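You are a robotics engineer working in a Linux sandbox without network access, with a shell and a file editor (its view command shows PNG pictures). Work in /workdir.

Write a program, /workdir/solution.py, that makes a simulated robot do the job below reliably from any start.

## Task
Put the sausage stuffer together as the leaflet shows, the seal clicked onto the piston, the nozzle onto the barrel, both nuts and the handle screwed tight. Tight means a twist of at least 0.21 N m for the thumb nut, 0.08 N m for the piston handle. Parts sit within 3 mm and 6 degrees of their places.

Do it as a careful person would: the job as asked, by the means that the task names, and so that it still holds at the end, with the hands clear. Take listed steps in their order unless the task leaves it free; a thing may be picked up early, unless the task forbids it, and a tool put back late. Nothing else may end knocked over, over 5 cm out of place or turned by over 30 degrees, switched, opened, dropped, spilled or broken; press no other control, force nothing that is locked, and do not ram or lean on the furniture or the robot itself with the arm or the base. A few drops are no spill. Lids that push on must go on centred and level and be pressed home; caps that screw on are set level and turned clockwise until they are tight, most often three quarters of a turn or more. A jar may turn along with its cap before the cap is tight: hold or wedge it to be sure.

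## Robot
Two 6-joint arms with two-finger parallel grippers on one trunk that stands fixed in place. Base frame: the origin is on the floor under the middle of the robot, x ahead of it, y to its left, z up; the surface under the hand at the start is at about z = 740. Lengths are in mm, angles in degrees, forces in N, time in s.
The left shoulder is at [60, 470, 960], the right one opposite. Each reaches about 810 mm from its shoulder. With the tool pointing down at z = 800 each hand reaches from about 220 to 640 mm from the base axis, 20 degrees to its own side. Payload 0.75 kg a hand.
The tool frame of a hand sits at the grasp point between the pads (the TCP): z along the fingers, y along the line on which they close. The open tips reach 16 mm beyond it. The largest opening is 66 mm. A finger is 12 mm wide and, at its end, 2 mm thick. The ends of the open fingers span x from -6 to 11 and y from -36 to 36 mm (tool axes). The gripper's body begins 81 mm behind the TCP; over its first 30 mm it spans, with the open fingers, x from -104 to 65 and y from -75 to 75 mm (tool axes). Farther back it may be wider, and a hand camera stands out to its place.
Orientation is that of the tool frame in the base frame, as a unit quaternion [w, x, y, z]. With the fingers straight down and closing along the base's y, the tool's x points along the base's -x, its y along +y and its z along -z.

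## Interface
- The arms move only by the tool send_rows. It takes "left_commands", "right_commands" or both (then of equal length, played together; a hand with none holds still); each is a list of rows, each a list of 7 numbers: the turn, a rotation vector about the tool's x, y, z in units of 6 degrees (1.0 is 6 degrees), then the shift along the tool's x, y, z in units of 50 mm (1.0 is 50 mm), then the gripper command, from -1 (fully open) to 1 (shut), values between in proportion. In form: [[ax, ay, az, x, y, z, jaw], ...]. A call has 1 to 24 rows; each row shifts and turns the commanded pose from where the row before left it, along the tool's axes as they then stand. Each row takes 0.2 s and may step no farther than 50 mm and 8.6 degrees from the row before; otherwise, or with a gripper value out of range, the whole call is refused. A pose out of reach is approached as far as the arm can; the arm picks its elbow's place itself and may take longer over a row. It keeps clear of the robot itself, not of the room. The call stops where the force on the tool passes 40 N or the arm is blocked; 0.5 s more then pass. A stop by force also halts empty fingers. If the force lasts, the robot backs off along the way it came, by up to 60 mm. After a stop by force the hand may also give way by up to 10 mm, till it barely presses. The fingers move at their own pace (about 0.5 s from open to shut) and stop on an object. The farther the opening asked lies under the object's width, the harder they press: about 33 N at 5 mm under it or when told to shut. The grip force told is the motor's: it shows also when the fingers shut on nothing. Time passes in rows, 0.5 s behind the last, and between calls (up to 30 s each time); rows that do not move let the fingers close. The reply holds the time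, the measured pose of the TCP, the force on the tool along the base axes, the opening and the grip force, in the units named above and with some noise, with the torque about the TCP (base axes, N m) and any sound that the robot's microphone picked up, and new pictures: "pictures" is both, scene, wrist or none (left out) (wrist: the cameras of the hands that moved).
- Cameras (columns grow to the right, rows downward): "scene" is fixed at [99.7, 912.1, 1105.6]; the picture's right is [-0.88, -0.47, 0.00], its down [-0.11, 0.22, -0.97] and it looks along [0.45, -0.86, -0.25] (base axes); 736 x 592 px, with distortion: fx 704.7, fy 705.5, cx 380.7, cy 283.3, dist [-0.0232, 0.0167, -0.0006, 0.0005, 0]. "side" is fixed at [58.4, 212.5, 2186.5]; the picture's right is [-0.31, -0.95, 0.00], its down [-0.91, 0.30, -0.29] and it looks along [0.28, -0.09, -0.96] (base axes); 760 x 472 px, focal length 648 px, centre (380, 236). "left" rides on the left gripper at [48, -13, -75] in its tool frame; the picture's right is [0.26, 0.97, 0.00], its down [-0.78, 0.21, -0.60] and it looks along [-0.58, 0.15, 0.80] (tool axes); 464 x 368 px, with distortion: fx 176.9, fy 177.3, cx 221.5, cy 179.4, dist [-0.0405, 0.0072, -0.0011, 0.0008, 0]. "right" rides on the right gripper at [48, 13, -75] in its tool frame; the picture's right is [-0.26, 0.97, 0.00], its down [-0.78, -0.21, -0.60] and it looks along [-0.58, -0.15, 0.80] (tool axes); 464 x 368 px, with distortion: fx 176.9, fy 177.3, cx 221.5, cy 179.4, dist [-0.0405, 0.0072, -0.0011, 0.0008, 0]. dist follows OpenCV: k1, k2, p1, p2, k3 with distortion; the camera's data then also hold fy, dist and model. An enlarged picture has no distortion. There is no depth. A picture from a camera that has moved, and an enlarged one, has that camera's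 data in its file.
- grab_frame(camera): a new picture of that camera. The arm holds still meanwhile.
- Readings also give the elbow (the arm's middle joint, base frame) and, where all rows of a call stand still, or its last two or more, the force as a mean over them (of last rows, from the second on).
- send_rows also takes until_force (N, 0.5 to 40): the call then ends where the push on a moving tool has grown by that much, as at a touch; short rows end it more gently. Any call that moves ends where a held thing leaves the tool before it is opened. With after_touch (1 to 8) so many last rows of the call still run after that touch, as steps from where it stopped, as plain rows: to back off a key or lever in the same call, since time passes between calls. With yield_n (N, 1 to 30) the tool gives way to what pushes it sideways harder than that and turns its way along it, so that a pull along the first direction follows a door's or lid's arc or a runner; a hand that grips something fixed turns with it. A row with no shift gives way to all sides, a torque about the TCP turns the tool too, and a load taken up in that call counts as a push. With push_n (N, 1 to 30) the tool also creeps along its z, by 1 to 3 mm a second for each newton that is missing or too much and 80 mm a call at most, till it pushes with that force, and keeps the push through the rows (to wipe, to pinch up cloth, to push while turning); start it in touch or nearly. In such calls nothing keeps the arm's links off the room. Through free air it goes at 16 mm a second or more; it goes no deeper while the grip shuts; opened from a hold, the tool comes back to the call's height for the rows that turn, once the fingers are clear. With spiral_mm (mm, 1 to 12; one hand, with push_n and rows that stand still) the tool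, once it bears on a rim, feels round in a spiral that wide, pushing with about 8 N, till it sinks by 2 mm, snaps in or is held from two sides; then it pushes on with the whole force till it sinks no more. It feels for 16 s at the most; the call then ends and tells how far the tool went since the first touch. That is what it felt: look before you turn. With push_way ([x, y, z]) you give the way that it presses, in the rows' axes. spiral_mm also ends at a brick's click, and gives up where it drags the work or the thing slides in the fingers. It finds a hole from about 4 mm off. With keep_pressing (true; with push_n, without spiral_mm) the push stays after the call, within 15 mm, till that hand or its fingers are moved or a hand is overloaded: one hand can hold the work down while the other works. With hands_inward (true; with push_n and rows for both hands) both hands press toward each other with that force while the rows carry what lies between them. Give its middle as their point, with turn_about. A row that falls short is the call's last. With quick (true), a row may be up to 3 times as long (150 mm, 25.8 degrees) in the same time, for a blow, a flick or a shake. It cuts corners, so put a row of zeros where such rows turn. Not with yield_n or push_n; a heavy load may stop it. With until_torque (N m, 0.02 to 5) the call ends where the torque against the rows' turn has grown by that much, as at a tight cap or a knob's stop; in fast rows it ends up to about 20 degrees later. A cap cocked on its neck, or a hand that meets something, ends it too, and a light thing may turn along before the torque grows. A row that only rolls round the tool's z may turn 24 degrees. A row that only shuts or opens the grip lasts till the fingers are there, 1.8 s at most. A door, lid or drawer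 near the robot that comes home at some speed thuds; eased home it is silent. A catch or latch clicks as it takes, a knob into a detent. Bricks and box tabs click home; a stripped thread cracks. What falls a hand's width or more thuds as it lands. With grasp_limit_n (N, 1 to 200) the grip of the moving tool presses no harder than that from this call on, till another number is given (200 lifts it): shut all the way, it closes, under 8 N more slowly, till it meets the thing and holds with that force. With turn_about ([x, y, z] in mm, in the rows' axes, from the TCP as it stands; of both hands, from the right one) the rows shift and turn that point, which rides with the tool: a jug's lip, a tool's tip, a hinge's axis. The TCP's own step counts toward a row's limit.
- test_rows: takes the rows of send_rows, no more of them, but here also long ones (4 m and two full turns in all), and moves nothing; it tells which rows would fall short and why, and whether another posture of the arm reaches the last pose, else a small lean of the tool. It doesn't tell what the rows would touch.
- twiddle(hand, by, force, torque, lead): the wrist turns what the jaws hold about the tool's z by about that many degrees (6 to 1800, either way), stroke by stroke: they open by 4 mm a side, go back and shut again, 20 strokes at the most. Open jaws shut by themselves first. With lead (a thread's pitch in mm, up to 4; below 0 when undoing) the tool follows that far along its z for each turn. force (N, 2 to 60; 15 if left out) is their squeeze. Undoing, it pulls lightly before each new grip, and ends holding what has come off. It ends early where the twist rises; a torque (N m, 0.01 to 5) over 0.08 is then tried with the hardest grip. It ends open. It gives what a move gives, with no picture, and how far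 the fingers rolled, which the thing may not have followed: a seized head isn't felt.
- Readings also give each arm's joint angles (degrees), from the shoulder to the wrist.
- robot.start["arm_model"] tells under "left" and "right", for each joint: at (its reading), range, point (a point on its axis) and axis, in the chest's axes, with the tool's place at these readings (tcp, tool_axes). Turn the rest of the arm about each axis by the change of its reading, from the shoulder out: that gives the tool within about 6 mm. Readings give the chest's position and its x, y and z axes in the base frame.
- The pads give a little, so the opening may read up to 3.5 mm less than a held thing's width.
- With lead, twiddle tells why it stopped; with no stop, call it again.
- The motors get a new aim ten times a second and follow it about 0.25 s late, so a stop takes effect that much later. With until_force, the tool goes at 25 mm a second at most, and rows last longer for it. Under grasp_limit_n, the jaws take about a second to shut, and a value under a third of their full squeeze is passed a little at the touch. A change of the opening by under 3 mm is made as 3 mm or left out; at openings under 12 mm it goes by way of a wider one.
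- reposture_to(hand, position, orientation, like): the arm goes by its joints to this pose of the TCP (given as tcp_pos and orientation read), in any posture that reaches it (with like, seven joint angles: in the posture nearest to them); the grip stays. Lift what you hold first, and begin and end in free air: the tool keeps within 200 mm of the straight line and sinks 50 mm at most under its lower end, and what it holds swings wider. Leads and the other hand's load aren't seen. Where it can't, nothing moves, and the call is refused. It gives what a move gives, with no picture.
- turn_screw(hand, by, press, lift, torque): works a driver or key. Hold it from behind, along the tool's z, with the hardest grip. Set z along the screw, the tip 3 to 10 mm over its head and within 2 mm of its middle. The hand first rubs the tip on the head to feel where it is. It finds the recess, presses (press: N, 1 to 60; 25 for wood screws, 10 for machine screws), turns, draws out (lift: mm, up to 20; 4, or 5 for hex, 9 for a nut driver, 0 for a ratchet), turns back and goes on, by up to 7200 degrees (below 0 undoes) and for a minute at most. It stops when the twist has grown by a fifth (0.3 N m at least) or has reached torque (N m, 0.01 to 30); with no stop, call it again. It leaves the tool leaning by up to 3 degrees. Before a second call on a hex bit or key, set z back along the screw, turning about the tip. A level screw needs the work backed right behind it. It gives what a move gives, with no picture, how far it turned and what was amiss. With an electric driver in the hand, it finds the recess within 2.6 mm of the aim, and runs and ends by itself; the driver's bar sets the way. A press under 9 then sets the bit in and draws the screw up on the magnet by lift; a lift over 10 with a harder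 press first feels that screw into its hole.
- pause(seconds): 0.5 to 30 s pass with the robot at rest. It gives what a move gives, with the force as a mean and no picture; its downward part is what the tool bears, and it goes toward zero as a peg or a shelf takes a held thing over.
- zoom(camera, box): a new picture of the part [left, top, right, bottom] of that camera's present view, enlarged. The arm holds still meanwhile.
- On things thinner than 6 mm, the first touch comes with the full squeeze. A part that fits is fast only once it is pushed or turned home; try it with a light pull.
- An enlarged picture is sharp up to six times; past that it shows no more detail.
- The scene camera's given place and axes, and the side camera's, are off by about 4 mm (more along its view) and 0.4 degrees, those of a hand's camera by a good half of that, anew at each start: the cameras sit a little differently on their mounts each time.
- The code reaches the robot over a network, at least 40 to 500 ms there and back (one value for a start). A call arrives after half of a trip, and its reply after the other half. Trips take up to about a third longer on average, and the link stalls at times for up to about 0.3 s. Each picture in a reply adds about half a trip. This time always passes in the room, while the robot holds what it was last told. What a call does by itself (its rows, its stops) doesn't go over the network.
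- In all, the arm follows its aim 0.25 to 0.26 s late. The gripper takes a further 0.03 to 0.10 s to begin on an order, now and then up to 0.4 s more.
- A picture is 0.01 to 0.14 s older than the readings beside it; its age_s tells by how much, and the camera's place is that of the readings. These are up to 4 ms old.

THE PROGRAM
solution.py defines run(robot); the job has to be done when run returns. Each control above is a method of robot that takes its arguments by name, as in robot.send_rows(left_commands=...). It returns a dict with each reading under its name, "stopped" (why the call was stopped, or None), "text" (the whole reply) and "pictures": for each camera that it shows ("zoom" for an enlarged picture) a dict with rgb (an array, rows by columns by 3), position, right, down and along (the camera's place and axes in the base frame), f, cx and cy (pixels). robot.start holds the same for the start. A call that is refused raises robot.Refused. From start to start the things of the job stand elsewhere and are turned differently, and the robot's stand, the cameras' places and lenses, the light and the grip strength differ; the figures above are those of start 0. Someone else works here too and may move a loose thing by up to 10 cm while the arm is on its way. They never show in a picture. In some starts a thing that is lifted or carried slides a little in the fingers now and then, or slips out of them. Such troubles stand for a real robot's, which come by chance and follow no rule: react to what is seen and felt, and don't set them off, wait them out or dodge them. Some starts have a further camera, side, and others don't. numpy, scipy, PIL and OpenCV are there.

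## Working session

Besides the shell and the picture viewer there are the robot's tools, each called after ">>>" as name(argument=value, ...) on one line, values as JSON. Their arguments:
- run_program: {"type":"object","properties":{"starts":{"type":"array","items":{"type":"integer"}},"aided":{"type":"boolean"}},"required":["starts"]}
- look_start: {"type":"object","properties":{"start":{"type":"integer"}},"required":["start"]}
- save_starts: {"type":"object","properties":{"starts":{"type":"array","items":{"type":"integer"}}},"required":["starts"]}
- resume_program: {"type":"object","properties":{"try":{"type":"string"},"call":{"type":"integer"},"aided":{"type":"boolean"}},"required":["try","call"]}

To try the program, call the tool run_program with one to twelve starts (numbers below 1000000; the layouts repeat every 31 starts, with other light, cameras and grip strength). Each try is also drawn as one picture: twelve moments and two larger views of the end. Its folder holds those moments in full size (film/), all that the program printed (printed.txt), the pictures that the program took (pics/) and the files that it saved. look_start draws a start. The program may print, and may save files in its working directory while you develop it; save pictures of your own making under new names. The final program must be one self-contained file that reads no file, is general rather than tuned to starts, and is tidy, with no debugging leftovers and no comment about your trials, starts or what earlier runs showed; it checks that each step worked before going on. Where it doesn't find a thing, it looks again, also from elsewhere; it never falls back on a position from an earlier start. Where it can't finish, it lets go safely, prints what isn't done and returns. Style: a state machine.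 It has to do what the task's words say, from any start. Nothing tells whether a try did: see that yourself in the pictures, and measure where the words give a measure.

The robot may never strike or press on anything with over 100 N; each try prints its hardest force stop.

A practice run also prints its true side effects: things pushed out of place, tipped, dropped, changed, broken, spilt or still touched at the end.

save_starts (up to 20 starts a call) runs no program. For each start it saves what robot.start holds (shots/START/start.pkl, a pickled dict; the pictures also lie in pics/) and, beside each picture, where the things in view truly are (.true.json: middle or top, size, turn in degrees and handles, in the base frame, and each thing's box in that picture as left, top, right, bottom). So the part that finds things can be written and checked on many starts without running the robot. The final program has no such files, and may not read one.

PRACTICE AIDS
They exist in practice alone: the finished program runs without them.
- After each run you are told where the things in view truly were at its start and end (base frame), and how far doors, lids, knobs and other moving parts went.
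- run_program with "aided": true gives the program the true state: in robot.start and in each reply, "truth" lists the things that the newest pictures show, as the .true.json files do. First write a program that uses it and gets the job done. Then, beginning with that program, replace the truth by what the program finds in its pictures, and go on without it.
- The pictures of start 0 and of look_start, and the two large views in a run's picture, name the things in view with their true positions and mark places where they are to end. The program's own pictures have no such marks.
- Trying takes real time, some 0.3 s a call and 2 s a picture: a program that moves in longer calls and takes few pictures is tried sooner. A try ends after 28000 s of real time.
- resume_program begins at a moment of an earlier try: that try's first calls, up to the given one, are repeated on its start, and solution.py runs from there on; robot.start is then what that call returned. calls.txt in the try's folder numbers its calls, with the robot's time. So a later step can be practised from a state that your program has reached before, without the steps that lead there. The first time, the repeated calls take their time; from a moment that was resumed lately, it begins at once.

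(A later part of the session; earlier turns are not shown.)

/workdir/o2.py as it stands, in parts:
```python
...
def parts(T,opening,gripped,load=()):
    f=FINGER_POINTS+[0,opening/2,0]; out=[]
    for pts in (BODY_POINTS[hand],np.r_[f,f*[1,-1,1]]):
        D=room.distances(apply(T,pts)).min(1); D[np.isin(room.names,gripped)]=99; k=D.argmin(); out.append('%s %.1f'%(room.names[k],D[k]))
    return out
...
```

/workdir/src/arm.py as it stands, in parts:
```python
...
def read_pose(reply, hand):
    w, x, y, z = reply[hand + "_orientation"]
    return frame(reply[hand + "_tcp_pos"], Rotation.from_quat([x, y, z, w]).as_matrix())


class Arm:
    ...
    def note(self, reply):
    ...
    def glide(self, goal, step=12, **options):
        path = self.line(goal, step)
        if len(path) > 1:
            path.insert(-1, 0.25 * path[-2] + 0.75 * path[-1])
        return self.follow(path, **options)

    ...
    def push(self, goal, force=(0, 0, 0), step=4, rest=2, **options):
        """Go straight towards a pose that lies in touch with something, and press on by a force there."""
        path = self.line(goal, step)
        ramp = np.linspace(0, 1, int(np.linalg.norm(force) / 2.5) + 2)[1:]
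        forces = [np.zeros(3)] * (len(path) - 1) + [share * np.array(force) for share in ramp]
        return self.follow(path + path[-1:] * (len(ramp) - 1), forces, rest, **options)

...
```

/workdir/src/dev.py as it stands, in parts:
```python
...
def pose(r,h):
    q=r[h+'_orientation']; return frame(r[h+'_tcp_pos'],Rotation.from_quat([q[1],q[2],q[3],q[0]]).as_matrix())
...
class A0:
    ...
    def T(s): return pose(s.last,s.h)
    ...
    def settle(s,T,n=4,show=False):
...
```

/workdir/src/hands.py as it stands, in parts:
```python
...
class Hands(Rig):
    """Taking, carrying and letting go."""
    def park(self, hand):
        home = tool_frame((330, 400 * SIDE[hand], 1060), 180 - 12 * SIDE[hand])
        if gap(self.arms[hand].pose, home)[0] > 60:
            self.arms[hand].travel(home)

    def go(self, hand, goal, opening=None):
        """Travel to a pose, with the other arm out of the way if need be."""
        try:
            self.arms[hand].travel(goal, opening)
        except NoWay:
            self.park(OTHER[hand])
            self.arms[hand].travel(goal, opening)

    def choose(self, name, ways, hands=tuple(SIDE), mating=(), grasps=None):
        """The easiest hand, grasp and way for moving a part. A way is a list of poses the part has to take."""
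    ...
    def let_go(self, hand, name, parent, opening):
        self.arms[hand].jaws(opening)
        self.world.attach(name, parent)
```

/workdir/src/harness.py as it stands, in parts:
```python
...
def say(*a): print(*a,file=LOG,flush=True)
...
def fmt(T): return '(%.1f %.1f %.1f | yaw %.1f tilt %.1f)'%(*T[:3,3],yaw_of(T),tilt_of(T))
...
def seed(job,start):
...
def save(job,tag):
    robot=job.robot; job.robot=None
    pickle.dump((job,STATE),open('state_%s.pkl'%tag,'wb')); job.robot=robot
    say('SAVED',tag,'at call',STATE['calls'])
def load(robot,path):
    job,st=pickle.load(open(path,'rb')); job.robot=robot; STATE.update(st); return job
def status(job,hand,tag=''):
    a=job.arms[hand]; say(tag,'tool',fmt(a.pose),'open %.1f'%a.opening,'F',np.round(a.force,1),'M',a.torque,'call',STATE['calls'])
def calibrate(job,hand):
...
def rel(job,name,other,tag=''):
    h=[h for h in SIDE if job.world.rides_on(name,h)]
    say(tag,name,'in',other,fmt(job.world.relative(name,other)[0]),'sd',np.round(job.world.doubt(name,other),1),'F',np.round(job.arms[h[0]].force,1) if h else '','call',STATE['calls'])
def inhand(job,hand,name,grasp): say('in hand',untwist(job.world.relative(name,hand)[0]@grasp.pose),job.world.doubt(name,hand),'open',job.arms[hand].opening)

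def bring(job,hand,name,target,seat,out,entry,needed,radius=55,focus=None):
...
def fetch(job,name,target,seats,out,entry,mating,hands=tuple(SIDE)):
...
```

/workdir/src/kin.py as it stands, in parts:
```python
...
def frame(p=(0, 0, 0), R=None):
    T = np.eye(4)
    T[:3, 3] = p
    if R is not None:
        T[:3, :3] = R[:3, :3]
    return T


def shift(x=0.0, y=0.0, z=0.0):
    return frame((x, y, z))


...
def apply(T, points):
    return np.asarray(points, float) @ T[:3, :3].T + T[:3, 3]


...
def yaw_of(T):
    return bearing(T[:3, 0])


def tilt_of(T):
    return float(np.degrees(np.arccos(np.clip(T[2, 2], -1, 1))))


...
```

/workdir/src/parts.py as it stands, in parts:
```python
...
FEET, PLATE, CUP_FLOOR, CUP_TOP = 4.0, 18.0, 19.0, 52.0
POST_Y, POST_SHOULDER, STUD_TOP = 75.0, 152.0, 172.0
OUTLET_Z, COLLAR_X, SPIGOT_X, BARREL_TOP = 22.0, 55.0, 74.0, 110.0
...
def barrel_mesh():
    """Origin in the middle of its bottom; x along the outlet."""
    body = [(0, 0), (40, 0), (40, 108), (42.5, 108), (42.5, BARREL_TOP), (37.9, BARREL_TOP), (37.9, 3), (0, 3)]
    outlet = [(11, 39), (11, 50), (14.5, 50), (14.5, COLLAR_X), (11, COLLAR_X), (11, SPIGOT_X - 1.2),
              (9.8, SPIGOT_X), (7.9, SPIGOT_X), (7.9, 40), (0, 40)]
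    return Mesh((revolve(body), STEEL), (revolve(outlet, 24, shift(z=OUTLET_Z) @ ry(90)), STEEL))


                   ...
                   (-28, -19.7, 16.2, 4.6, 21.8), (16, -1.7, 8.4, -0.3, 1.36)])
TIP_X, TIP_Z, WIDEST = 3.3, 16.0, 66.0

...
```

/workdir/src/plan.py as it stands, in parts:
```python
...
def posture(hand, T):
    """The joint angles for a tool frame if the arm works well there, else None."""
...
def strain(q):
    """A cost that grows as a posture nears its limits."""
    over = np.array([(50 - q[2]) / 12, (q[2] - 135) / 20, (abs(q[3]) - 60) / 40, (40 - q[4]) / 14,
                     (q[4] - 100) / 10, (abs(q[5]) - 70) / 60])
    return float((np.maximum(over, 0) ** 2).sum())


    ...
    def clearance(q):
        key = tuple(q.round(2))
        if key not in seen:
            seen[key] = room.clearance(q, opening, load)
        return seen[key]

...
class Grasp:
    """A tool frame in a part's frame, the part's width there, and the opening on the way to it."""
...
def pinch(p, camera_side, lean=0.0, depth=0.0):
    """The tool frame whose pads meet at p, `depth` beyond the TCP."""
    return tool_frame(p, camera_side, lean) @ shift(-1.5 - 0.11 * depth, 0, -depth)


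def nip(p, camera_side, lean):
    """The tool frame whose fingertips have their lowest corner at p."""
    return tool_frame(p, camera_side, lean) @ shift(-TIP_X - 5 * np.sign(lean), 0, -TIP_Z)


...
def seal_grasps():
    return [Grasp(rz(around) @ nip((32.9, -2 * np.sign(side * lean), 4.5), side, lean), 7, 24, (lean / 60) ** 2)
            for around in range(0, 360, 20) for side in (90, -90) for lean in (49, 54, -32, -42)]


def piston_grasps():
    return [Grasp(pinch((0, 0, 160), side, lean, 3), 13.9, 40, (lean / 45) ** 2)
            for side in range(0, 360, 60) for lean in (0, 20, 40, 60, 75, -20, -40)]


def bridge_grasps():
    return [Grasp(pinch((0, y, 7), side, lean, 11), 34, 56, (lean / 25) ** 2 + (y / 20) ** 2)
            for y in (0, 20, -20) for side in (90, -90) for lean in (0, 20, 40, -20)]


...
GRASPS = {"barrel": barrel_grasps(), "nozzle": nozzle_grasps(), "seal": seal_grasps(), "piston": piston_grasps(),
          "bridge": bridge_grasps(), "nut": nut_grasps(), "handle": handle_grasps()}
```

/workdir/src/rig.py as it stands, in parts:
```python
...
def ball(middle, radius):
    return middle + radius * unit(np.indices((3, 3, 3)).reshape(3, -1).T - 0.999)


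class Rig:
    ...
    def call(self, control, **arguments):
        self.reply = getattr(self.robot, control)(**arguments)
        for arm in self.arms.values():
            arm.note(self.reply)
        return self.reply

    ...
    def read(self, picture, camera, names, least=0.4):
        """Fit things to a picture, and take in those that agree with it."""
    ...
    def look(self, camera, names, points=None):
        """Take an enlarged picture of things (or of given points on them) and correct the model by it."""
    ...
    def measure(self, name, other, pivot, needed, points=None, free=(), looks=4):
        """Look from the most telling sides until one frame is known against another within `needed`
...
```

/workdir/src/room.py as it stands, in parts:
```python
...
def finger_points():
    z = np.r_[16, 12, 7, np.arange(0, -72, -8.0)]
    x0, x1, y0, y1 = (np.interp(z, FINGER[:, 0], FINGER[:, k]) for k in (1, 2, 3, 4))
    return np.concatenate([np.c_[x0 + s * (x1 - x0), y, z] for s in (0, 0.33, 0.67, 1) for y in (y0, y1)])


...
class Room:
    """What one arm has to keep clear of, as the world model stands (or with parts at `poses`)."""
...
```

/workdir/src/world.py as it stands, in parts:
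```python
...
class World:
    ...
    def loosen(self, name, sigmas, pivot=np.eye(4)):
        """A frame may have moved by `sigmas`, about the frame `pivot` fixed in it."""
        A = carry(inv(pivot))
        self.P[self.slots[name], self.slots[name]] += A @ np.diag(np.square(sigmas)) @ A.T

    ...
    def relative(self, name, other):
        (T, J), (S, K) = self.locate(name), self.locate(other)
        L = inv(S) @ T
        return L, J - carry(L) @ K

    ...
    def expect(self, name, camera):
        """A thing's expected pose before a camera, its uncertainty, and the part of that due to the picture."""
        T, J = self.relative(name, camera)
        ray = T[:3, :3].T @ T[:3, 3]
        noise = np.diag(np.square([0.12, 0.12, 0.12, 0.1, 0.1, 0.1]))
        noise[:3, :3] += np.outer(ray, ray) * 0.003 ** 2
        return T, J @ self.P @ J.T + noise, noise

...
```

```bash
cd /workdir; python - <<'E'
import re
s=open('src/plan.py').read()
s=s.replace("""nip((32.9, -2 * np.sign(side * lean), 4.5), side, lean), 7, 24, (lean / 60) ** 2)
            for around in range(0, 360, 20) for side in (90, -90) for lean in (49, 54, -32, -42)]
""","""nip((32.9, -2 * np.sign(side * lean), 5), side, lean), 7, 24)
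            for around in range(0, 360, 20) for side in (90, -90) for lean in (54, -44)]


def seal_presses():
    return [Grasp(nip((0, 0, 12), side, lean), 64, 64) for side in range(0, 360, 10) for lean in (54, -48)]
""")
open('src/plan.py','w').write(s)
E
cat > solution.py <<'E'
import sys; sys.path.insert(0,'/workdir/src')
from harness import *
def run(robot):
    job=Hands(robot); W=job.world; seed(job,robot.start)
    job.park('right'); calibrate(job,'left'); job.park('left'); calibrate(job,'right'); job.look('scene',['base'])
    hand,a,grasp,seat=fetch(job,'barrel','base',[shift(z=CUP_FLOOR)],UP,34,['base'])
    tool,d=bring(job,hand,'barrel','base',seat,UP,34,(.4,.4,.8,.4,.4,.6),70)
    a.push(tool(-1),3*d); rel(job,'barrel','base','in'); a.push(a.pose)
    job.let_go(hand,'barrel','base',20); a.glide(shift(z=45)@a.pose); W.loosen('barrel',(.5,.5,.5,.3,.3,.5)); job.look(hand,['barrel'])
    job.park('left'); save(job,'barrel')
    a=job.arms['right']
    job.measure('piston','right',np.eye(4),(1.5,1.5,1.5,1,1,9),free=['right'])
    hand,a,grasp,seat=fetch(job,'seal','piston',[shift(z=17)@rz(r) for r in range(0,360,20)],UP,172,['piston'])
    save(job,'sealheld')
    tool,d=bring(job,hand,'seal','piston',seat,UP,172,(1,1,1.5,1.5,1.5,99))
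    inhand(job,hand,'seal',grasp)
    a.glide(tool(22),10); job.look(hand,['piston','seal']); rel(job,'seal','piston')
    near=ball(apply(W.pose('piston'),(0,0,20)),45)
    a.glide(tool(10)); job.measure('seal','piston',np.eye(4),(.3,.3,.4,.5,.5,99),near); rel(job,'seal','piston'); inhand(job,hand,'seal',grasp)
    a.settle(tool(6),.6,W.relative('seal',hand)[0][:3,3],d); rel(job,'seal','piston')
    save(job,'sealhover')
    a.push(tool(0)); rel(job,'seal','piston','push')
    job.let_go(hand,'seal','piston',14); a.glide(shift(z=15)@a.pose); a.glide(a.pose@shift(z=-45))
    W.loosen('seal',(1.5,1.5,4,4,4,1)); W.loosen('piston',(2,2,.1,.1,.1,2)); job.look(hand,['piston','seal'],near); job.look('scene',['piston','seal'],near); rel(job,'seal','piston')
    save(job,'sealon')
    hand,grasp,_=job.choose('seal',[[]],[hand],grasps=seal_presses()); say('PRESS lean %.0f'%(180-tilt_of(grasp.pose)),fmt(grasp.pose))
    def tool(z): return W.pose('piston')@shift(z=z)@rz(yaw_of(W.relative('seal','piston')[0]))@grasp.pose
    job.go(hand,tool(30)@shift(z=-45),64); a.glide(tool(28)); job.look(hand,['piston','seal'],near); job.look(hand,[hand]); a.settle(tool(24),1,loose=UP)
    save(job,'presshover')
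    for z,f in ((16,0),(12,0),(8,0),(8,6),(8,12),(8,18)):
        a.push(tool(z),-f*UP); status(job,hand,'press z=%.1f'%(inv(W.pose('piston'))@a.pose@inv(grasp.pose))[2,3])
        if 'heard' in job.reply['text']: break
    a.push(tool(30))
    W.loosen('seal',(1.5,1.5,6,4,4,1)); W.loosen('piston',(2,2,.1,.1,.1,2)); job.look(hand,['piston','seal'],near); job.look('scene',['piston','seal'],near); rel(job,'seal','piston')
    a.glide(a.pose@shift(z=-45)); save(job,'sealed')
E
```

```text
(no output)
```

>>> run_program(starts=[55], aided=true)

```text
start 55: the program ran to its end; ended at 156 s after 93 calls; force stops 0; side effects: none; picture: runs/023_start55/film.png
truly, at the start (base frame, mm): stuffer base middle [362.0, 10.0, 826.0], turned -52.0 degrees; stuffer barrel middle [433.0, 417.0, 799.0], turned -92.0 degrees; stuffer piston middle [427.0, -395.0, 836.0], turned -88.0 degrees; guide bridge middle [325.0, -338.0, 751.0], turned -88.0 degrees; sausage nozzle middle [307.0, 287.0, 764.0], turned -92.0 degrees; piston seal middle [423.0, -275.0, 750.0], turned -88.0 degrees; thumb nut middle [315.0, 447.0, 754.0], turned 81.0 degrees; thumb nut middle [410.0, -148.0, 750.0], turned 138.0 degrees; piston handle middle [227.0, -392.0, 759.0], turned -105.0 degrees; parts tray middle [340.0, -338.0, 745.0], turned -88.0 degrees; parts tray middle [368.0, 359.0, 752.0], turned -92.0 degrees; oregano shaker middle [595.0, -251.0, 786.0], turned -90.0 degrees; fennel shaker middle [595.0, -327.0, 786.0], turned -90.0 degrees; checked napkin middle [661.0, -49.0, 764.0], its own corners [[566.0, -63.0, 741.0], [617.0, 34.0, 740.0], [700.0, 21.0, 741.0], [688.0, -180.0, 743.0]], 24% lying open
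truly, at the end (base frame, mm): stuffer base middle [362.0, 10.0, 826.0], turned -52.0 degrees; stuffer barrel middle [349.0, 0.0, 814.0], turned -52.0 degrees; stuffer piston middle [427.0, -395.0, 836.0], turned -88.0 degrees; guide bridge middle [325.0, -338.0, 751.0], turned -88.0 degrees; sausage nozzle middle [307.0, 287.0, 764.0], turned -92.0 degrees; piston seal middle [427.0, -395.0, 758.0], turned -58.0 degrees; thumb nut middle [315.0, 447.0, 754.0], turned 81.0 degrees; thumb nut middle [410.0, -148.0, 750.0], turned 138.0 degrees; piston handle middle [227.0, -392.0, 759.0], turned -105.0 degrees; parts tray middle [340.0, -338.0, 745.0], turned -88.0 degrees; fennel shaker middle [595.0, -327.0, 786.0], turned -90.0 degrees; parmesan shaker middle [595.0, -403.0, 786.0], turned -90.0 degrees; parts tray middle [595.0, -365.0, 745.0], turned -90.0 degrees; oregano shaker middle [595.0, -251.0, 786.0], turned -90.0 degrees; chili shaker middle [595.0, -479.0, 786.0], turned -90.0 degrees; parts tray middle [368.0, 359.0, 752.0], turned -92.0 degrees
```

```bash
cd /workdir; sed -n '/SAVED barrel/,$p' runs/023_start55/log.txt | cut -c1-220
```

```text
SAVED barrel at call 46
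  pic 18 right f=719: piston 0.86 n488 s2.0 [ 2.3  0.3  4.6 -0.1 -0.2 -0.7]
TAKE seal right lean 44 (-2.1 33.8 17.7 | yaw -10.0 tilt 136.0)
  pic 19 right f=448: seal 0.91 n511 s1.0 [-0.8  2.3  1.1  0.1 -0.3 -0.1]
  pic 20 right f=485: seal 0.88 n576 s0.7 [-0.1 -0.2  0.  -0.  -0.  -0.1]
taken tool (458.1 -270.5 762.5 | yaw -97.7 tilt 135.7) open 6.7 F [-2.3 -2.3  1. ] M [ 0.05 -0.04  0.03] call 58
lifted tool (458.2 -269.6 802.6 | yaw -97.6 tilt 136.0) open 6.7 F [ 3.2  1.6 -1.1] M [-0.01  0.    0.03] call 59
  pic 21 right f=359: seal 0.81 n396 s1.3 [ 0.4  1.   0.7 -0.2  0.7  1.2]
in hand [ 0.06 -0.88  0.45  0.54 -0.76 -0.7 ] [0.23 0.19 0.42 0.41 0.42 0.99] open 6.7
SAVED sealheld at call 60
  pic 22 scene f=2790: piston 1.17 n233 s1.0 [ 1.7 -1.   1.3  0.1 -0.2 -0.1]; seal 0.92 n674 s3.2 [ 1.3 -4.8  0.1 -0.8 -0.3 -0.3]
 seal in piston (-1.9 -2.0 197.1 | yaw 0.5 tilt 0.6) sd [0.6 0.9 0.7 0.2 0.2 0.8] F [0.4 0.  0.1] call 63
  pic 23 scene f=2872: piston 1.23 n206 s0.4 [ 0.1 -0.2 -0.1  0.  -0.  -0. ]; seal 0.94 n682 s1.1 [ 0.8 -1.4  1.   0.  -0.  -0.1]
 seal in piston (-0.3 -0.4 194.1 | yaw -0.1 tilt 0.1) sd [0.5 0.8 0.7 0.2 0.1 0.6] F [-2.4 -0.5  0.7] call 65
settled seal in piston (-0.5 0.4 192.0 | yaw -0.1 tilt 0.3) sd [0.5 0.8 0.7 0.2 0.1 0.6] F [ 1.4  1.5 -1.2] call 67
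in hand [-0.29 -0.9   0.89  0.18 -0.34 -0.73] [0.22 0.18 0.39 0.25 0.22 0.58] open 6.7
  pic 24 right f=261: piston 0.86 n219 s1.3 [-0.6 -0.4  0.2 -0.1 -0.   0.4]; seal 0.81 n220 s0.7 [ 0.1  0.   0.1 -0.  -0.   0. ]
 seal in piston (1.1 1.7 39.0 | yaw -0.1 tilt 0.3) sd [0.2 0.2 0.5 0.2 0.2 0.6] F [-1.3 -1.7  0.8] call 69
  pic 25 scene f=3700: piston 0.99 n880 s2.8 [ 2.  -4.   3.8 -0.1  0.   0.2]; seal 0.95 n733 s1.5 [-0.8  1.2 -0.7 -0.  -0.1 -0.1]
 seal in piston (-1.8 0.5 27.7 | yaw 0.0 tilt 0.1) sd [0.1 0.2 0.2 0.1 0.1 0.4] F [-0.6  0.4  0.7] call 71
in hand [-0.28 -0.9   0.77  0.28 -0.22 -0.75] [0.19 0.15 0.34 0.2  0.17 0.45] open 6.7
 seal in piston (-0.4 0.4 23.0 | yaw 0.4 tilt 0.3) sd [0.2 0.2 0.3 0.1 0.1 0.4] F [ 0.7  1.1 -1.4] call 73
SAVED sealhover at call 73
push seal in piston (0.1 -0.0 17.2 | yaw 0.2 tilt 0.2) sd [0.2 0.3 0.3 0.1 0.1 0.4] F [-2.  -0.6  1.3] call 74
  pic 26 right f=450: piston 0.88 n390 s0.6 [-0.2  0.4  0.4  0.   0.   0.4]; seal 0.95 n265 s2.2 [-0.8 -0.5 -8.5 -0.3  0.1  0.3]
  pic 27 scene f=3700: piston 0.97 n882 s2.0 [ 1.5 -2.6  2.6  0.1  0.1 -0.1]; seal 1.05 n735 s1.5 [-0.5  1.1 -0.7  0.6  0.2 -0.1]
 seal in piston (0.0 -0.0 9.2 | yaw 0.4 tilt 0.3) sd [0.1 0.2 0.2 0.1 0.1 0.5] F  call 79
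SAVED sealon at call 79
PRESS lean 48 (-6.9 8.2 24.0 | yaw -50.0 tilt 132.0)
  pic 28 right f=401: piston 0.92 n621 s1.5 [-0.3  0.6  0.7 -0.   0.1  0.1]; seal 0.94 n451 s1.1 [ 0.2 -0.2 -0.4 -0.  -0.   0. ]
  pic 29 right f=200: right 0.83 n209 s0.8 [ 0.  -0.   0.   0.1 -0.1 -0. ]
SAVED presshover at call 84
press z=16.1 tool (430.4 -385.5 784.3 | yaw -107.7 tilt 132.3) open 64.0 F [-1.5 -1.1  0.9] M [-0.02  0.07 -0.04] call 85
press z=12.2 tool (429.9 -385.8 780.3 | yaw -107.7 tilt 131.9) open 64.0 F [-2.1 -1.   2.3] M [-0.03  0.04  0.04] call 86
press z=12.0 tool (432.3 -385.9 780.1 | yaw -108.0 tilt 132.0) open 64.0 F [-2.  -0.8  7.8] M [-0.01  0.15 -0.02] call 87
press z=11.7 tool (432.1 -386.5 779.7 | yaw -108.0 tilt 131.8) open 64.0 F [ 0.6  0.4 15.7] M [-0.04  0.22 -0.06] call 88
  call 89 send_rows None heard: snap
press z=10.6 tool (430.7 -387.0 778.6 | yaw -107.8 tilt 131.6) open 64.0 F [ 0.1  0.6 23.4] M [-0.13  0.17 -0.04] call 89
  pic 30 right f=380: piston 0.96 n542 s1.0 [-0.1  0.   0.5  0.   0.1  0.1]; seal 0.90 n409 s0.5 [ 0.3 -0.1 -1.4 -1.  -1.2 -0. ]
  pic 31 scene f=3737: piston 0.96 n883 s1.5 [ 1.2 -2.   2.3  0.  -0.  -0.1]; seal 1.01 n731 s2.9 [-0.9  1.3 -0.7  1.   1.1 -0. ]
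 seal in piston (0.1 -0.0 8.2 | yaw 0.4 tilt 0.1) sd [0.1 0.2 0.2 0.1 0.1 0.5] F  call 92
SAVED sealed at call 93
```

```bash
cd /workdir; python - <<'E'
s=open('src/plan.py').read()
s=s.replace("shift(-TIP_X - 5 * np.sign(lean), 0, -TIP_Z)","shift(-TIP_X - 8 * np.sign(lean), 0, -TIP_Z)")
open('src/plan.py','w').write(s)
s=open('src/parts.py').read()
s=s.replace("TIP_X, TIP_Z, WIDEST = 3.3, 16.0, 66.0","TIP_X, TIP_Z, WIDEST = 2.5, 16.0, 66.0")
open('src/parts.py','w').write(s)
s=open('src/room.py').read()
s=s.replace("""    return np.concatenate([np.c_[x0 + s * (x1 - x0), y, z]""","""    x0, x1 = np.minimum(x0, TIP_X - 8), np.maximum(x1, TIP_X + 8)
    return np.concatenate([np.c_[x0 + s * (x1 - x0), y, z]""")
open('src/room.py','w').write(s)
s=open('src/world.py').read()
s=s.replace("np.outer(ray, ray) * 0.003 ** 2","np.outer(ray, ray) * 0.006 ** 2")
open('src/world.py','w').write(s)
E
cat > solution.py <<'E'
import sys; sys.path.insert(0,'/workdir/src')
from harness import *
def run(robot):
    job=load(robot,'/workdir/runs/023_start55/state_sealed.pkl'); W=job.world
    hand,a,grasp,seat=fetch(job,'piston','barrel',[shift(z=3)@rz(r) for r in range(0,360,15)],UP,107,['barrel'])
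    save(job,'pistonheld')
    tool,d=bring(job,hand,'piston','barrel',seat,UP,107,(.5,.5,1,.5,.5,99),55)
    inhand(job,hand,'piston',grasp)
    save(job,'pistonhover')
    for z in (98,80,50,20,4,0,-2):
        a.push(tool(z),step=6); rel(job,'piston','barrel','push %d'%z)
    a.push(a.pose)
    job.let_go(hand,'piston','barrel',36); a.glide(a.pose@shift(z=-50))
    W.loosen('piston',(1,1,2,.5,.5,3)); job.measure('piston','barrel',shift(z=175),(.4,.4,.6,1,1,3),ball(apply(W.pose('piston'),(0,0,150)),50)); rel(job,'piston','barrel')
    save(job,'piston')
    hand,a,grasp,seat=fetch(job,'bridge','base',[shift(z=POST_SHOULDER)@rz(r) for r in (0,180)],UP,54,['base','piston'])
    save(job,'bridgeheld')
    tool,d=bring(job,hand,'bridge','base',seat,UP,54,(.5,.5,1,.5,.5,.4),95,(0,0,180))
    inhand(job,hand,'bridge',grasp); rel(job,'bridge','piston')
    save(job,'bridgehover')
    for z in (48,42,34,26):
        a.push(tool(z),step=6); rel(job,'bridge','base','push %d'%z)
    job.measure('bridge','base',np.eye(4),(.3,.3,1,.5,.5,.2),ball(apply(W.pose('base'),(0,0,165)),95),free=[OTHER[hand]]); rel(job,'bridge','base')
    a.settle(tool(23),.5,W.relative('bridge',hand)[0][:3,3],d); rel(job,'bridge','base','settled')
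    for z in (16,8,0,-2):
        a.push(tool(z),step=6); rel(job,'bridge','base','push %d'%z)
    a.push(a.pose)
    job.let_go(hand,'bridge','base',52); a.glide(a.pose@shift(z=-70))
    W.loosen('bridge',(1,1,2,.5,.5,.5)); job.look(hand,['bridge']); job.look('scene',['bridge']); rel(job,'bridge','base')
    save(job,'bridge')
E
```

```text
(no output)
```

>>> resume_program(try="023_start55", call=93)

```text
start 55: the program crashed; ended at 207 s after 34 calls; force stops 0; side effects: none; picture: runs/024_start55/film.png
truly, at the start (base frame, mm): stuffer base middle [362.0, 10.0, 826.0], turned -52.0 degrees; stuffer barrel middle [433.0, 417.0, 799.0], turned -92.0 degrees; stuffer piston middle [427.0, -395.0, 836.0], turned -88.0 degrees; guide bridge middle [325.0, -338.0, 751.0], turned -88.0 degrees; sausage nozzle middle [307.0, 287.0, 764.0], turned -92.0 degrees; piston seal middle [423.0, -275.0, 750.0], turned -88.0 degrees; thumb nut middle [315.0, 447.0, 754.0], turned 81.0 degrees; thumb nut middle [410.0, -148.0, 750.0], turned 138.0 degrees; piston handle middle [227.0, -392.0, 759.0], turned -105.0 degrees; parts tray middle [340.0, -338.0, 745.0], turned -88.0 degrees; parts tray middle [368.0, 359.0, 752.0], turned -92.0 degrees; oregano shaker middle [595.0, -251.0, 786.0], turned -90.0 degrees; fennel shaker middle [595.0, -327.0, 786.0], turned -90.0 degrees; checked napkin middle [661.0, -49.0, 764.0], its own corners [[566.0, -63.0, 741.0], [617.0, 34.0, 740.0], [700.0, 21.0, 741.0], [688.0, -180.0, 743.0]], 24% lying open
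truly, at the end (base frame, mm): stuffer base middle [362.0, 10.0, 826.0], turned -52.0 degrees; stuffer barrel middle [349.0, 0.0, 814.0], turned -52.0 degrees; stuffer piston middle [362.0, 10.0, 855.0], turned -96.0 degrees; guide bridge middle [325.0, -338.0, 751.0], turned -88.0 degrees; sausage nozzle middle [307.0, 287.0, 764.0], turned -92.0 degrees; piston seal middle [362.0, 10.0, 777.0], turned -66.0 degrees; thumb nut middle [315.0, 447.0, 754.0], turned 81.0 degrees; thumb nut middle [410.0, -148.0, 750.0], turned 138.0 degrees; piston handle middle [227.0, -392.0, 759.0], turned -105.0 degrees; parts tray middle [368.0, 359.0, 752.0], turned -92.0 degrees; checked napkin middle [661.0, -49.0, 764.0], its own corners [[566.0, -63.0, 741.0], [617.0, 34.0, 740.0], [700.0, 21.0, 741.0], [688.0, -180.0, 743.0]], 24% lying open; oregano shaker middle [595.0, -251.0, 786.0], turned -90.0 degrees; parts tray middle [340.0, -338.0, 745.0], turned -88.0 degrees; fennel shaker middle [595.0, -327.0, 786.0], turned -90.0 degrees
Traceback (most recent call last):
  File "solution.py", line 16, in run
    hand,a,grasp,seat=fetch(job,'bridge','base',[shift(z=POST_SHOULDER)@rz(r) for r in (0,180)],UP,54,['base','piston'])
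                      ~~~~~^^^^^^^^^^^^^^^^^^^^^^^^^^^^^^^^^^^^^^^^^^^^^^^^^^^^^^^^^^^^^^^^^^^^^^^^^^^^^^^^^^^^^^^^^^^^^
  File "/workdir/src/harness.py", line 86, in fetch
    hand,grasp,way=job.choose(name,[[B@frame(x*out)@s for x in (0,entry+16)] for s in seats],hands,mating=mating)
    ^^^^^^^^^^^^^^
TypeError: cannot unpack non-iterable NoneType object
```

```bash
cd /workdir; cat runs/024_start55/log.txt | cut -c1-220
```

```text
TAKE piston right lean 20 (-0.3 0.6 163.4 | yaw -60.0 tilt 160.0)
  pic 32 right f=359: piston 0.77 n316 s0.6 [-0.2 -0.3  0.3 -0.1 -0.   0. ]
  pic 33 right f=328: piston 0.74 n280 s0.7 [ 0.1 -0.3  0.9 -0.  -0.  -0. ]
taken tool (427.7 -395.9 907.8 | yaw -118.3 tilt 159.9) open 15.4 F [2.3 0.7 0.1] M [ 0.09  0.13 -0.02] call 104
lifted tool (423.7 -396.0 943.4 | yaw -118.0 tilt 160.3) open 15.4 F [ 0.   0.3 -4.1] M [ 0.02 -0.02  0.03] call 105
  pic 34 right f=248: piston 0.75 n254 s0.7 [ 0.1  0.4  0.6 -0.  -0.1 -1.1]
in hand [-0.43 -0.    0.06  0.28  0.21  1.11] [0.39 0.49 0.87 0.25 0.17 0.91] open 15.4
SAVED pistonheld at call 106
  pic 35 right f=588: barrel 1.10 n92 s1.7 [-0.5 -1.5  3.  -0.1  0.1  0. ]; piston 0.78 n462 s1.1 [ 0.1 -0.3  0.9 -0.2 -0.1  0.1]
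  pic 36 scene f=3880: barrel 1.11 n443 s3.9 [ 2.7  0.4  1.2 -0.6 -0.1  0.1]; piston 0.97 n643 s2.5 [ 5.5 -3.6  1.9  0.3  0.1  0.2]
 piston in barrel (0.1 0.9 115.6 | yaw 74.9 tilt 0.3) sd [0.2 0.2 0.3 0.1 0.1 0.5] F [ 3.1  4.8 -1.4] call 111
  pic 37 right f=600: barrel 1.06 n97 s1.1 [ 0.1 -0.   1.7 -0.  -0.   0. ]; piston 0.73 n356 s1.0 [-0.1 -0.1  0.5 -0.   0.   0. ]
 piston in barrel (0.5 1.2 114.1 | yaw 74.9 tilt 0.4) sd [0.2 0.2 0.3 0.1 0.1 0.4] F [ 2.3  5.1 -1.3] call 113
settled piston in barrel (-0.1 0.5 112.4 | yaw 75.1 tilt 0.3) sd [0.2 0.2 0.3 0.1 0.1 0.4] F [ 2.   5.9 -2.7] call 115
in hand [-0.43 -0.02  0.28  0.14  0.17  0.81] [0.32 0.36 0.51 0.14 0.12 0.3 ] open 15.4
SAVED pistonhover at call 115
push 98 piston in barrel (-0.8 0.0 100.5 | yaw 75.1 tilt 0.2) sd [0.4 0.4 0.4 0.2 0.1 0.5] F [ 2.6  4.9 -1.9] call 116
push 80 piston in barrel (-0.5 0.0 84.8 | yaw 75.2 tilt 0.1) sd [0.5 0.5 0.5 0.2 0.1 0.5] F [ 2.2  3.2 -2. ] call 117
push 50 piston in barrel (-0.8 -0.7 56.2 | yaw 75.2 tilt 0.2) sd [0.6 0.6 0.5 0.2 0.2 0.5] F [-0.1 -0.6 -1.2] call 118
push 20 piston in barrel (-0.9 0.0 25.7 | yaw 75.1 tilt 0.2) sd [0.7 0.7 0.6 0.2 0.2 0.5] F [ 0.2  0.4 -1.6] call 119
push 4 piston in barrel (-0.9 -0.2 9.8 | yaw 75.3 tilt 0.4) sd [0.7 0.8 0.6 0.2 0.2 0.5] F [-0.1  0.2 -1.6] call 120
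push 0 piston in barrel (-1.3 -0.1 6.8 | yaw 75.2 tilt 0.4) sd [0.7 0.8 0.6 0.2 0.2 0.5] F [-0.1  0.2 -1.7] call 121
push -2 piston in barrel (-1.5 -0.1 4.9 | yaw 75.0 tilt 0.4) sd [0.7 0.8 0.6 0.2 0.2 0.5] F [-0.5 -0.7  0.5] call 122
  pic 38 right f=388: barrel 1.03 n292 s0.8 [-0.  -0.3  0.7 -0.1 -0.1 -0. ]; piston 0.66 n242 s1.9 [-0.9 -1.5  0.2 -0.2  0.5  0.1]
  pic 39 scene f=3836: barrel 1.16 n486 s2.6 [ 2.1  1.4  1.9 -0.3  0.2  0. ]; piston 1.09 n365 s1.0 [ 2.  -1.5  0.8 -0.1  0.1 -0. ]
 piston in barrel (-0.1 0.4 3.9 | yaw 75.2 tilt 0.1) sd [0.3 0.3 0.7 0.2 0.2 0.5] F  call 127
SAVED piston at call 127
```

```bash
cd /workdir; python - <<'E'
s=open('src/plan.py').read()
s=s.replace("""Grasp(pinch((0, y, 7), side, lean, 11), 34, 56, (lean / 25) ** 2 + (y / 20) ** 2)
            for y in (0, 20, -20) for side in (90, -90) for lean in (0, 20, 40, -20)]""",
"""Grasp(nip((0, y, 2.5), side, lean), 34, 56, (lean / 25) ** 2 + (y / 20) ** 2)
            for y in (0, 20, -20) for side in (90, -90) for lean in (0, 15, 30, 45, -15, -30)]""")
s=s.replace("""pinch((0, 0, 160), side, lean, 3), 13.9, 40, (lean / 45) ** 2)
            for side in range(0, 360, 60)""","""pinch((0, 0, 160), side, lean, 3), 16, 40, (lean / 45) ** 2)
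            for side in range(0, 360, 20)""")
open('src/plan.py','w').write(s)
E
cat > t12.py <<'E'
import sys; sys.path.insert(0,'/workdir/src')
import os; os.makedirs('/tmp/off',exist_ok=True); os.chdir('/tmp/off')
from harness import *
job,st=pickle.load(open('/workdir/runs/024_start55/state_piston.pkl','rb')); W=job.world
at=W.pose('bridge'); B=W.pose('base'); room=Room(W,'right',other_arm=False); print(fmt(at),fmt(W.pose('right tray')))
for g in GRASPS['bridge'][:12]:
    qs=[posture('right',T@g.pose) for T in (at,B@shift(z=152),B@shift(z=222),B@shift(z=152)@rz(180),B@shift(z=222)@rz(180))]
    print(fmt(g.pose),[None if q is None else round(strain(q),1) for q in qs], None if qs[0] is None else room.clearance(qs[0],56,gripped=['bridge'],T=at@g.pose))
E
python t12.py
```

```text
(325.0 -338.0 744.0 | yaw -178.0 tilt 0.0) (340.0 -338.0 740.0 | yaw -178.0 tilt 0.0)
(-0.0 -2.5 18.5 | yaw 90.0 tilt 180.0) [0.6, 0.8, None, 1.1, None] 2.5
(-0.0 -6.0 20.7 | yaw 90.0 tilt 165.0) [1.4, 0.0, 2.0, None, None] 2.5
(-0.0 -1.1 21.6 | yaw 90.0 tilt 150.0) [1.6, 0.1, 0.1, None, None] 2.5
(-0.0 3.9 21.2 | yaw 90.0 tilt 135.0) [None, 0.2, 0.1, None, None] None
(-0.0 1.2 19.4 | yaw 90.0 tilt 165.0) [0.0, None, None, 0.3, 2.0] 2.5
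(-0.0 -3.2 19.1 | yaw 90.0 tilt 150.0) [0.0, None, None, 0.1, 0.3] 2.5
(0.0 2.5 18.5 | yaw -90.0 tilt 180.0) [1.2, 1.1, None, 0.8, None] 2.5
(0.0 6.0 20.7 | yaw -90.0 tilt 165.0) [1.3, None, None, 0.0, 2.0] 2.5
(0.0 1.1 21.6 | yaw -90.0 tilt 150.0) [1.8, None, None, 0.1, 0.1] 2.5
(0.0 -3.9 21.2 | yaw -90.0 tilt 135.0) [2.1, None, None, 0.2, 0.1] 2.5
(0.0 -1.2 19.4 | yaw -90.0 tilt 165.0) [1.0, 0.3, 2.0, None, None] 2.5
(0.0 3.2 19.1 | yaw -90.0 tilt 150.0) [0.2, 0.1, 0.3, None, None] 2.5
```

```bash
cd /workdir; python - <<'E'
s=open('solution.py').read().split('\n')
k=[i for i,l in enumerate(s) if "save(job,'piston')" in l][0]
s=s[:3]+["    job=load(robot,'/workdir/runs/024_start55/state_piston.pkl'); W=job.world"]+s[k+1:]
open('solution.py','w').write('\n'.join(s))
E
tail -3 runs/024_start55/calls.txt | cut -c1-150
```

```text
125 205.9 s send_rows
126 206.1 s zoom
127 206.6 s zoom
```

>>> resume_program(try="024_start55", call=127)

```text
start 55: the program ran to its end; ended at 264 s after 38 calls; force stops 0; side effects: none; picture: runs/025_start55/film.png
truly, at the start (base frame, mm): stuffer base middle [362.0, 10.0, 826.0], turned -52.0 degrees; stuffer barrel middle [433.0, 417.0, 799.0], turned -92.0 degrees; stuffer piston middle [427.0, -395.0, 836.0], turned -88.0 degrees; guide bridge middle [325.0, -338.0, 751.0], turned -88.0 degrees; sausage nozzle middle [307.0, 287.0, 764.0], turned -92.0 degrees; piston seal middle [423.0, -275.0, 750.0], turned -88.0 degrees; thumb nut middle [315.0, 447.0, 754.0], turned 81.0 degrees; thumb nut middle [410.0, -148.0, 750.0], turned 138.0 degrees; piston handle middle [227.0, -392.0, 759.0], turned -105.0 degrees; parts tray middle [340.0, -338.0, 745.0], turned -88.0 degrees; parts tray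 middle [368.0, 359.0, 752.0], turned -92.0 degrees; oregano shaker middle [595.0, -251.0, 786.0], turned -90.0 degrees; fennel shaker middle [595.0, -327.0, 786.0], turned -90.0 degrees; checked napkin middle [661.0, -49.0, 764.0], its own corners [[566.0, -63.0, 741.0], [617.0, 34.0, 740.0], [700.0, 21.0, 741.0], [688.0, -180.0, 743.0]], 24% lying open
truly, at the end (base frame, mm): stuffer base middle [362.0, 10.0, 826.0], turned -52.0 degrees; stuffer barrel middle [349.0, 0.0, 814.0], turned -52.0 degrees; stuffer piston middle [362.0, 10.0, 855.0], turned -97.0 degrees; guide bridge middle [362.0, 10.0, 897.0], turned 129.0 degrees; sausage nozzle middle [307.0, 287.0, 764.0], turned -92.0 degrees; piston seal middle [362.0, 10.0, 777.0], turned -67.0 degrees; thumb nut middle [315.0, 447.0, 754.0], turned 81.0 degrees; thumb nut middle [410.0, -148.0, 750.0], turned 138.0 degrees; piston handle middle [227.0, -392.0, 759.0], turned -105.0 degrees; checked napkin middle [661.0, -49.0, 764.0], its own corners [[566.0, -63.0, 741.0], [617.0, 34.0, 740.0], [700.0, 21.0, 741.0], [688.0, -180.0, 743.0]], 24% lying open; oregano shaker middle [595.0, -251.0, 786.0], turned -90.0 degrees; parts tray middle [340.0, -338.0, 745.0], turned -88.0 degrees; fennel shaker middle [595.0, -327.0, 786.0], turned -90.0 degrees; parts tray middle [368.0, 359.0, 752.0], turned -92.0 degrees
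```

```bash
cd /workdir; cat runs/025_start55/log.txt | cut -c1-220
```

```text
TAKE bridge right lean 30 (-0.0 -3.2 19.1 | yaw 90.0 tilt 150.0)
  pic 40 right f=224: bridge 1.01 n193 s1.4 [-1.1  0.8 -1.5 -0.1 -0.  -0. ]
  pic 41 right f=214: bridge 0.99 n211 s1.3 [ 0.1  0.3 -1.2  0.  -0.  -0. ]
taken tool (326.0 -335.9 762.9 | yaw -87.6 tilt 150.2) open 33.6 F [-0.   0.3  2.4] M [ 0.1  -0.11  0.07] call 136
lifted tool (324.7 -336.9 801.0 | yaw -87.5 tilt 150.1) open 33.6 F [ 1.3  1.2 -4. ] M [ 0.05 -0.06  0.02] call 137
  pic 42 right f=178: bridge 1.03 n206 s1.3 [ 0.3 -0.3 -0.6  0.2 -2.6 -0.1]
in hand [-0.89 -0.6  -0.01 -2.31  0.31 -0.88] [0.37 0.26 0.64 0.32 1.49 0.15] open 33.6
SAVED bridgeheld at call 138
  pic 43 scene f=2498: base 0.81 n374 s1.2 [-1.6 -1.1 -1.2  0.1  0.  -0. ]; bridge 1.09 n301 s3.5 [3.1 2.5 0.5 0.1 3.2 0. ]
  pic 44 left f=526: base 0.87 n187 s0.7 [-0.1  0.   1.1  0.1 -0.   0. ]; bridge 0.86 n191 s2.1 [ 1.2  0.2  0.1 -0.1  0.   0.1]
 bridge in base (-0.2 0.3 215.6 | yaw 179.7 tilt 3.4) sd [0.3 0.3 0.3 0.1 0.2 0.2] F [ 2.   2.4 -2.4] call 144
  pic 45 scene f=2498: base 0.81 n374 s1.0 [-1.4 -1.  -1.1  0.1  0.  -0. ]; bridge 1.06 n330 s1.2 [ 3.2  2.6 -1.8  0.   0.2  0.1]
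 bridge in base (1.8 0.5 210.3 | yaw -180.0 tilt 0.2) sd [0.3 0.3 0.3 0.1 0.2 0.1] F [ 3.3  4.4 -1.4] call 146
settled bridge in base (0.3 0.0 209.9 | yaw -180.0 tilt 0.2) sd [0.3 0.3 0.3 0.1 0.2 0.1] F [-1.6 -2.4 -2.9] call 148
in hand [-0.74 -0.09 -0.28  0.67  0.19  0.73] [0.18 0.24 0.51 0.17 0.26 0.14] open 33.6
 bridge in piston (-0.1 -0.4 187.2 | yaw 104.6 tilt 0.0) sd [0.7 0.5 0.7 0.2 0.2 0.4] F [-1.6 -2.4 -2.9] call 148
SAVED bridgehover at call 148
push 48 bridge in base (-0.8 0.7 200.3 | yaw 179.9 tilt 0.1) sd [0.4 0.3 0.3 0.1 0.2 0.1] F [-0.1 -0.  -1.4] call 149
push 42 bridge in base (-1.1 0.7 192.9 | yaw 179.9 tilt 0.1) sd [0.4 0.4 0.3 0.1 0.2 0.1] F [ 3.   4.  -1.7] call 150
push 34 bridge in base (-0.2 -0.1 186.0 | yaw 179.8 tilt 0.1) sd [0.4 0.4 0.4 0.1 0.2 0.2] F [ 1.4  1.9 -1.5] call 151
push 26 bridge in base (-0.8 0.0 179.1 | yaw 179.7 tilt 0.1) sd [0.4 0.4 0.4 0.1 0.2 0.2] F [ 0.2  0.1 -1.2] call 152
  pic 46 left f=551: base 0.83 n161 s0.8 [ 0.3 -0.5  1.1  0.   0.   0. ]; bridge 0.93 n199 s0.7 [ 0.4 -0.2 -0.5 -0.  -0.  -0. ]
 bridge in base (-1.0 -0.0 179.1 | yaw 179.7 tilt 0.2) sd [0.3 0.3 0.4 0.1 0.2 0.1] F [ 0.2  0.1 -1.2] call 153
settled bridge in base (-0.4 0.3 175.9 | yaw 179.9 tilt 0.3) sd [0.3 0.3 0.4 0.1 0.2 0.1] F [ 3.8  3.1 -2.5] call 156
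push 16 bridge in base (-0.0 0.2 167.6 | yaw 179.8 tilt 0.1) sd [0.3 0.3 0.4 0.1 0.2 0.1] F [ 0.2  0.3 -1.1] call 157
push 8 bridge in base (-0.2 0.5 159.1 | yaw 179.6 tilt 0.1) sd [0.3 0.4 0.4 0.1 0.2 0.1] F [ 0.5  0.3 -1.2] call 158
push 0 bridge in base (-0.3 0.1 151.7 | yaw -180.0 tilt 0.3) sd [0.3 0.4 0.4 0.1 0.2 0.1] F [ 0.2  0.5 -1.2] call 159
push -2 bridge in base (0.4 0.0 150.3 | yaw -179.8 tilt 0.2) sd [0.3 0.4 0.4 0.1 0.2 0.1] F [-2.3 -3.  -1.3] call 160
  pic 47 right f=254: bridge 0.86 n182 s0.5 [ 0.3  0.1  0.4  0.2  0.  -0.1]
  pic 48 scene f=3619: bridge 0.99 n476 s2.1 [ 3.9  2.8 -3.  -0.2  0.5  0.3]
 bridge in base (0.3 0.0 150.2 | yaw -179.6 tilt 0.7) sd [0.4 0.3 0.3 0.1 0.2 0.2] F  call 165
SAVED bridge at call 165
```

```bash
cd /workdir; sed -i 's/POST_Y, POST_SHOULDER, STUD_TOP = 75.0, 152.0, 172.0/POST_Y, POST_SHOULDER, STUD_TOP = 75.0, 150.0, 172.0/' src/parts.py
sed -i 's/(37.9, 3), (0, 3)\]/(37.9, 4), (0, 4)]/' src/parts.py
cat > solution.py <<'E'
import sys; sys.path.insert(0,'/workdir/src')
from harness import *
def run(robot):
    job=load(robot,'/workdir/runs/025_start55/state_bridge.pkl'); W=job.world
    name='right nut'
    y=min((75,-75),key=lambda y:apply(W.pose('base'),(0,y,0))[1])
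    hand,a,grasp,seat=fetch(job,name,'base',[shift(0,y,164)@rz(r) for r in range(0,360,20)],UP,8,['base','bridge'])
    save(job,'nutheld')
    tool,d=bring(job,hand,name,'base',seat,UP,8,(.3,.3,.6,1,1,99),30)
    inhand(job,hand,name,grasp)
    save(job,'nuthover')
    for z in (8,6,4):
        a.push(tool(z),step=6); rel(job,name,'base','push %d'%z)
    save(job,'nuton')
    for k in range(3):
        r=job.call('twiddle',hand=hand,by=720,force=15,torque=0.3,lead=1.25); say(r['text'][:900]); status(job,hand,'twiddled'); a.aim=read_pose(r,hand); 
        W.put(name,shift(0,y,167),(.5,.5,3,2,2,20),'base')
        job.look(hand,[name],ball(apply(W.pose('base'),(0,y,172)),30)); job.look('scene',[name],ball(apply(W.pose('base'),(0,y,172)),30)); rel(job,name,'base')
E
```

```text
(no output)
```

>>> resume_program(try="025_start55", call=165)

```text
start 55: the program crashed; ended at 288 s after 13 calls; force stops 0; side effects: none; picture: runs/026_start55/film.png
truly, at the start (base frame, mm): stuffer base middle [362.0, 10.0, 826.0], turned -52.0 degrees; stuffer barrel middle [433.0, 417.0, 799.0], turned -92.0 degrees; stuffer piston middle [427.0, -395.0, 836.0], turned -88.0 degrees; guide bridge middle [325.0, -338.0, 751.0], turned -88.0 degrees; sausage nozzle middle [307.0, 287.0, 764.0], turned -92.0 degrees; piston seal middle [423.0, -275.0, 750.0], turned -88.0 degrees; thumb nut middle [315.0, 447.0, 754.0], turned 81.0 degrees; thumb nut middle [410.0, -148.0, 750.0], turned 138.0 degrees; piston handle middle [227.0, -392.0, 759.0], turned -105.0 degrees; parts tray middle [340.0, -338.0, 745.0], turned -88.0 degrees; parts tray middle [368.0, 359.0, 752.0], turned -92.0 degrees; oregano shaker middle [595.0, -251.0, 786.0], turned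 -90.0 degrees; fennel shaker middle [595.0, -327.0, 786.0], turned -90.0 degrees; checked napkin middle [661.0, -49.0, 764.0], its own corners [[566.0, -63.0, 741.0], [617.0, 34.0, 740.0], [700.0, 21.0, 741.0], [688.0, -180.0, 743.0]], 24% lying open
truly, at the end (base frame, mm): stuffer base middle [362.0, 10.0, 826.0], turned -52.0 degrees; stuffer barrel middle [349.0, 0.0, 814.0], turned -52.0 degrees; stuffer piston middle [362.0, 10.0, 855.0], turned -96.0 degrees; guide bridge middle [362.0, 10.0, 897.0], turned 129.0 degrees; sausage nozzle middle [307.0, 287.0, 764.0], turned -92.0 degrees; piston seal middle [362.0, 10.0, 777.0], turned -67.0 degrees; thumb nut middle [315.0, 447.0, 754.0], turned 81.0 degrees; thumb nut middle [482.0, -77.0, 750.0], turned 84.0 degrees; piston handle middle [227.0, -392.0, 759.0], turned -105.0 degrees; oregano shaker middle [595.0, -251.0, 786.0], turned -90.0 degrees; parts tray middle [340.0, -338.0, 745.0], turned -88.0 degrees; checked napkin middle [661.0, -49.0, 764.0], its own corners [[566.0, -63.0, 741.0], [617.0, 34.0, 740.0], [700.0, 21.0, 741.0], [688.0, -180.0, 743.0]], 24% lying open; fennel shaker middle [595.0, -327.0, 786.0], turned -90.0 degrees; parts tray middle [368.0, 359.0, 752.0], turned -92.0 degrees; parts tray middle [595.0, -365.0, 745.0], turned -90.0 degrees; parmesan shaker middle [595.0, -403.0, 786.0], turned -90.0 degrees
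Traceback (most recent call last):
  File "solution.py", line 9, in run
    tool,d=bring(job,hand,name,'base',seat,UP,8,(.3,.3,.6,1,1,99),30)
           ~~~~~^^^^^^^^^^^^^^^^^^^^^^^^^^^^^^^^^^^^^^^^^^^^^^^^^^^^^
  File "/workdir/src/harness.py", line 76, in bring
    job.go(hand,tool(entry+16))
    ~~~~~~^^^^^^^^^^^^^^^^^^^^^
  File "/workdir/src/hands.py", line 19, in go
    self.arms[hand].travel(goal, opening)
    ~~~~~~~~~~~~~~~~~~~~~~^^^^^^^^^^^^^^^
  File "/workdir/src/arm.py", line 175, in travel
    raise Trouble(f"the {self.hand} arm was stopped on its way: {self.rig.reply['stopped']}")
arm.Trouble: the right arm was stopped on its way: stopped in row 7 (right hand): the held thing left the tool; the commanded pose is now the measured one
```

```bash
cd /workdir; cat runs/026_start55/log.txt | grep -v '^left\|^right_j\|^chest\|^right_el'| cut -c1-420
```

```text
TAKE right nut right lean 0 (0.0 0.0 20.0 | yaw 60.0 tilt 180.0)
  pic 49 right f=756: right nut 1.06 n205 s0.8 [-1.1 -0.8  0.6 -0.  -0.1  0.2]
  pic 50 right f=893: right nut 1.05 n279 s1.1 [-0.   0.3  0.5 -0.  -0.1  0. ]
taken tool (411.5 -147.4 760.4 | yaw -131.8 tilt 179.5) open 30.7 F [-1.4 -1.6  0.3] M [ 0.01 -0.02  0.03] call 175
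lifted tool (410.8 -148.1 798.4 | yaw -131.8 tilt 179.0) open 30.7 F [-0.2  0.8 -1.7] M [0.03 0.   0.01] call 176
  pic 51 right f=677: right nut 0.96 n268 s1.1 [-0.7 -1.2  0.1 -0.1  0.  -0. ]
in hand [-0.77 -0.02  0.07 -0.15 -0.58 -0.04] [0.23 0.24 0.53 0.26 0.27 0.25] open 30.7
SAVED nutheld at call 177
  call 178 send_rows stopped in row 7 (right hand): the held thing left the tool; the commanded pose is now the measured one heard: thud / stopped in row 7 (right hand): the held thing left the tool; the commanded pose is now the measured one
```

```bash
cd /workdir; python - <<'E'
s=open('solution.py').read()
s=s.replace("job=load(robot,'/workdir/runs/025_start55/state_bridge.pkl'); W=job.world","""job=load(robot,'/workdir/runs/026_start55/state_nutheld.pkl'); W=job.world; STATE['calls']=178
    for a in job.arms.values(): a.note(robot.start)
    a=job.arms['right']; a.aim=read_pose(robot.start,'right'); say(robot.start['text'][:300])
    W.put('right nut',frame((482,-77,740))@rz(114),(5,5,.3,.3,.3,15))""")
open('solution.py','w').write(s)
E
```

```text
(no output)
```

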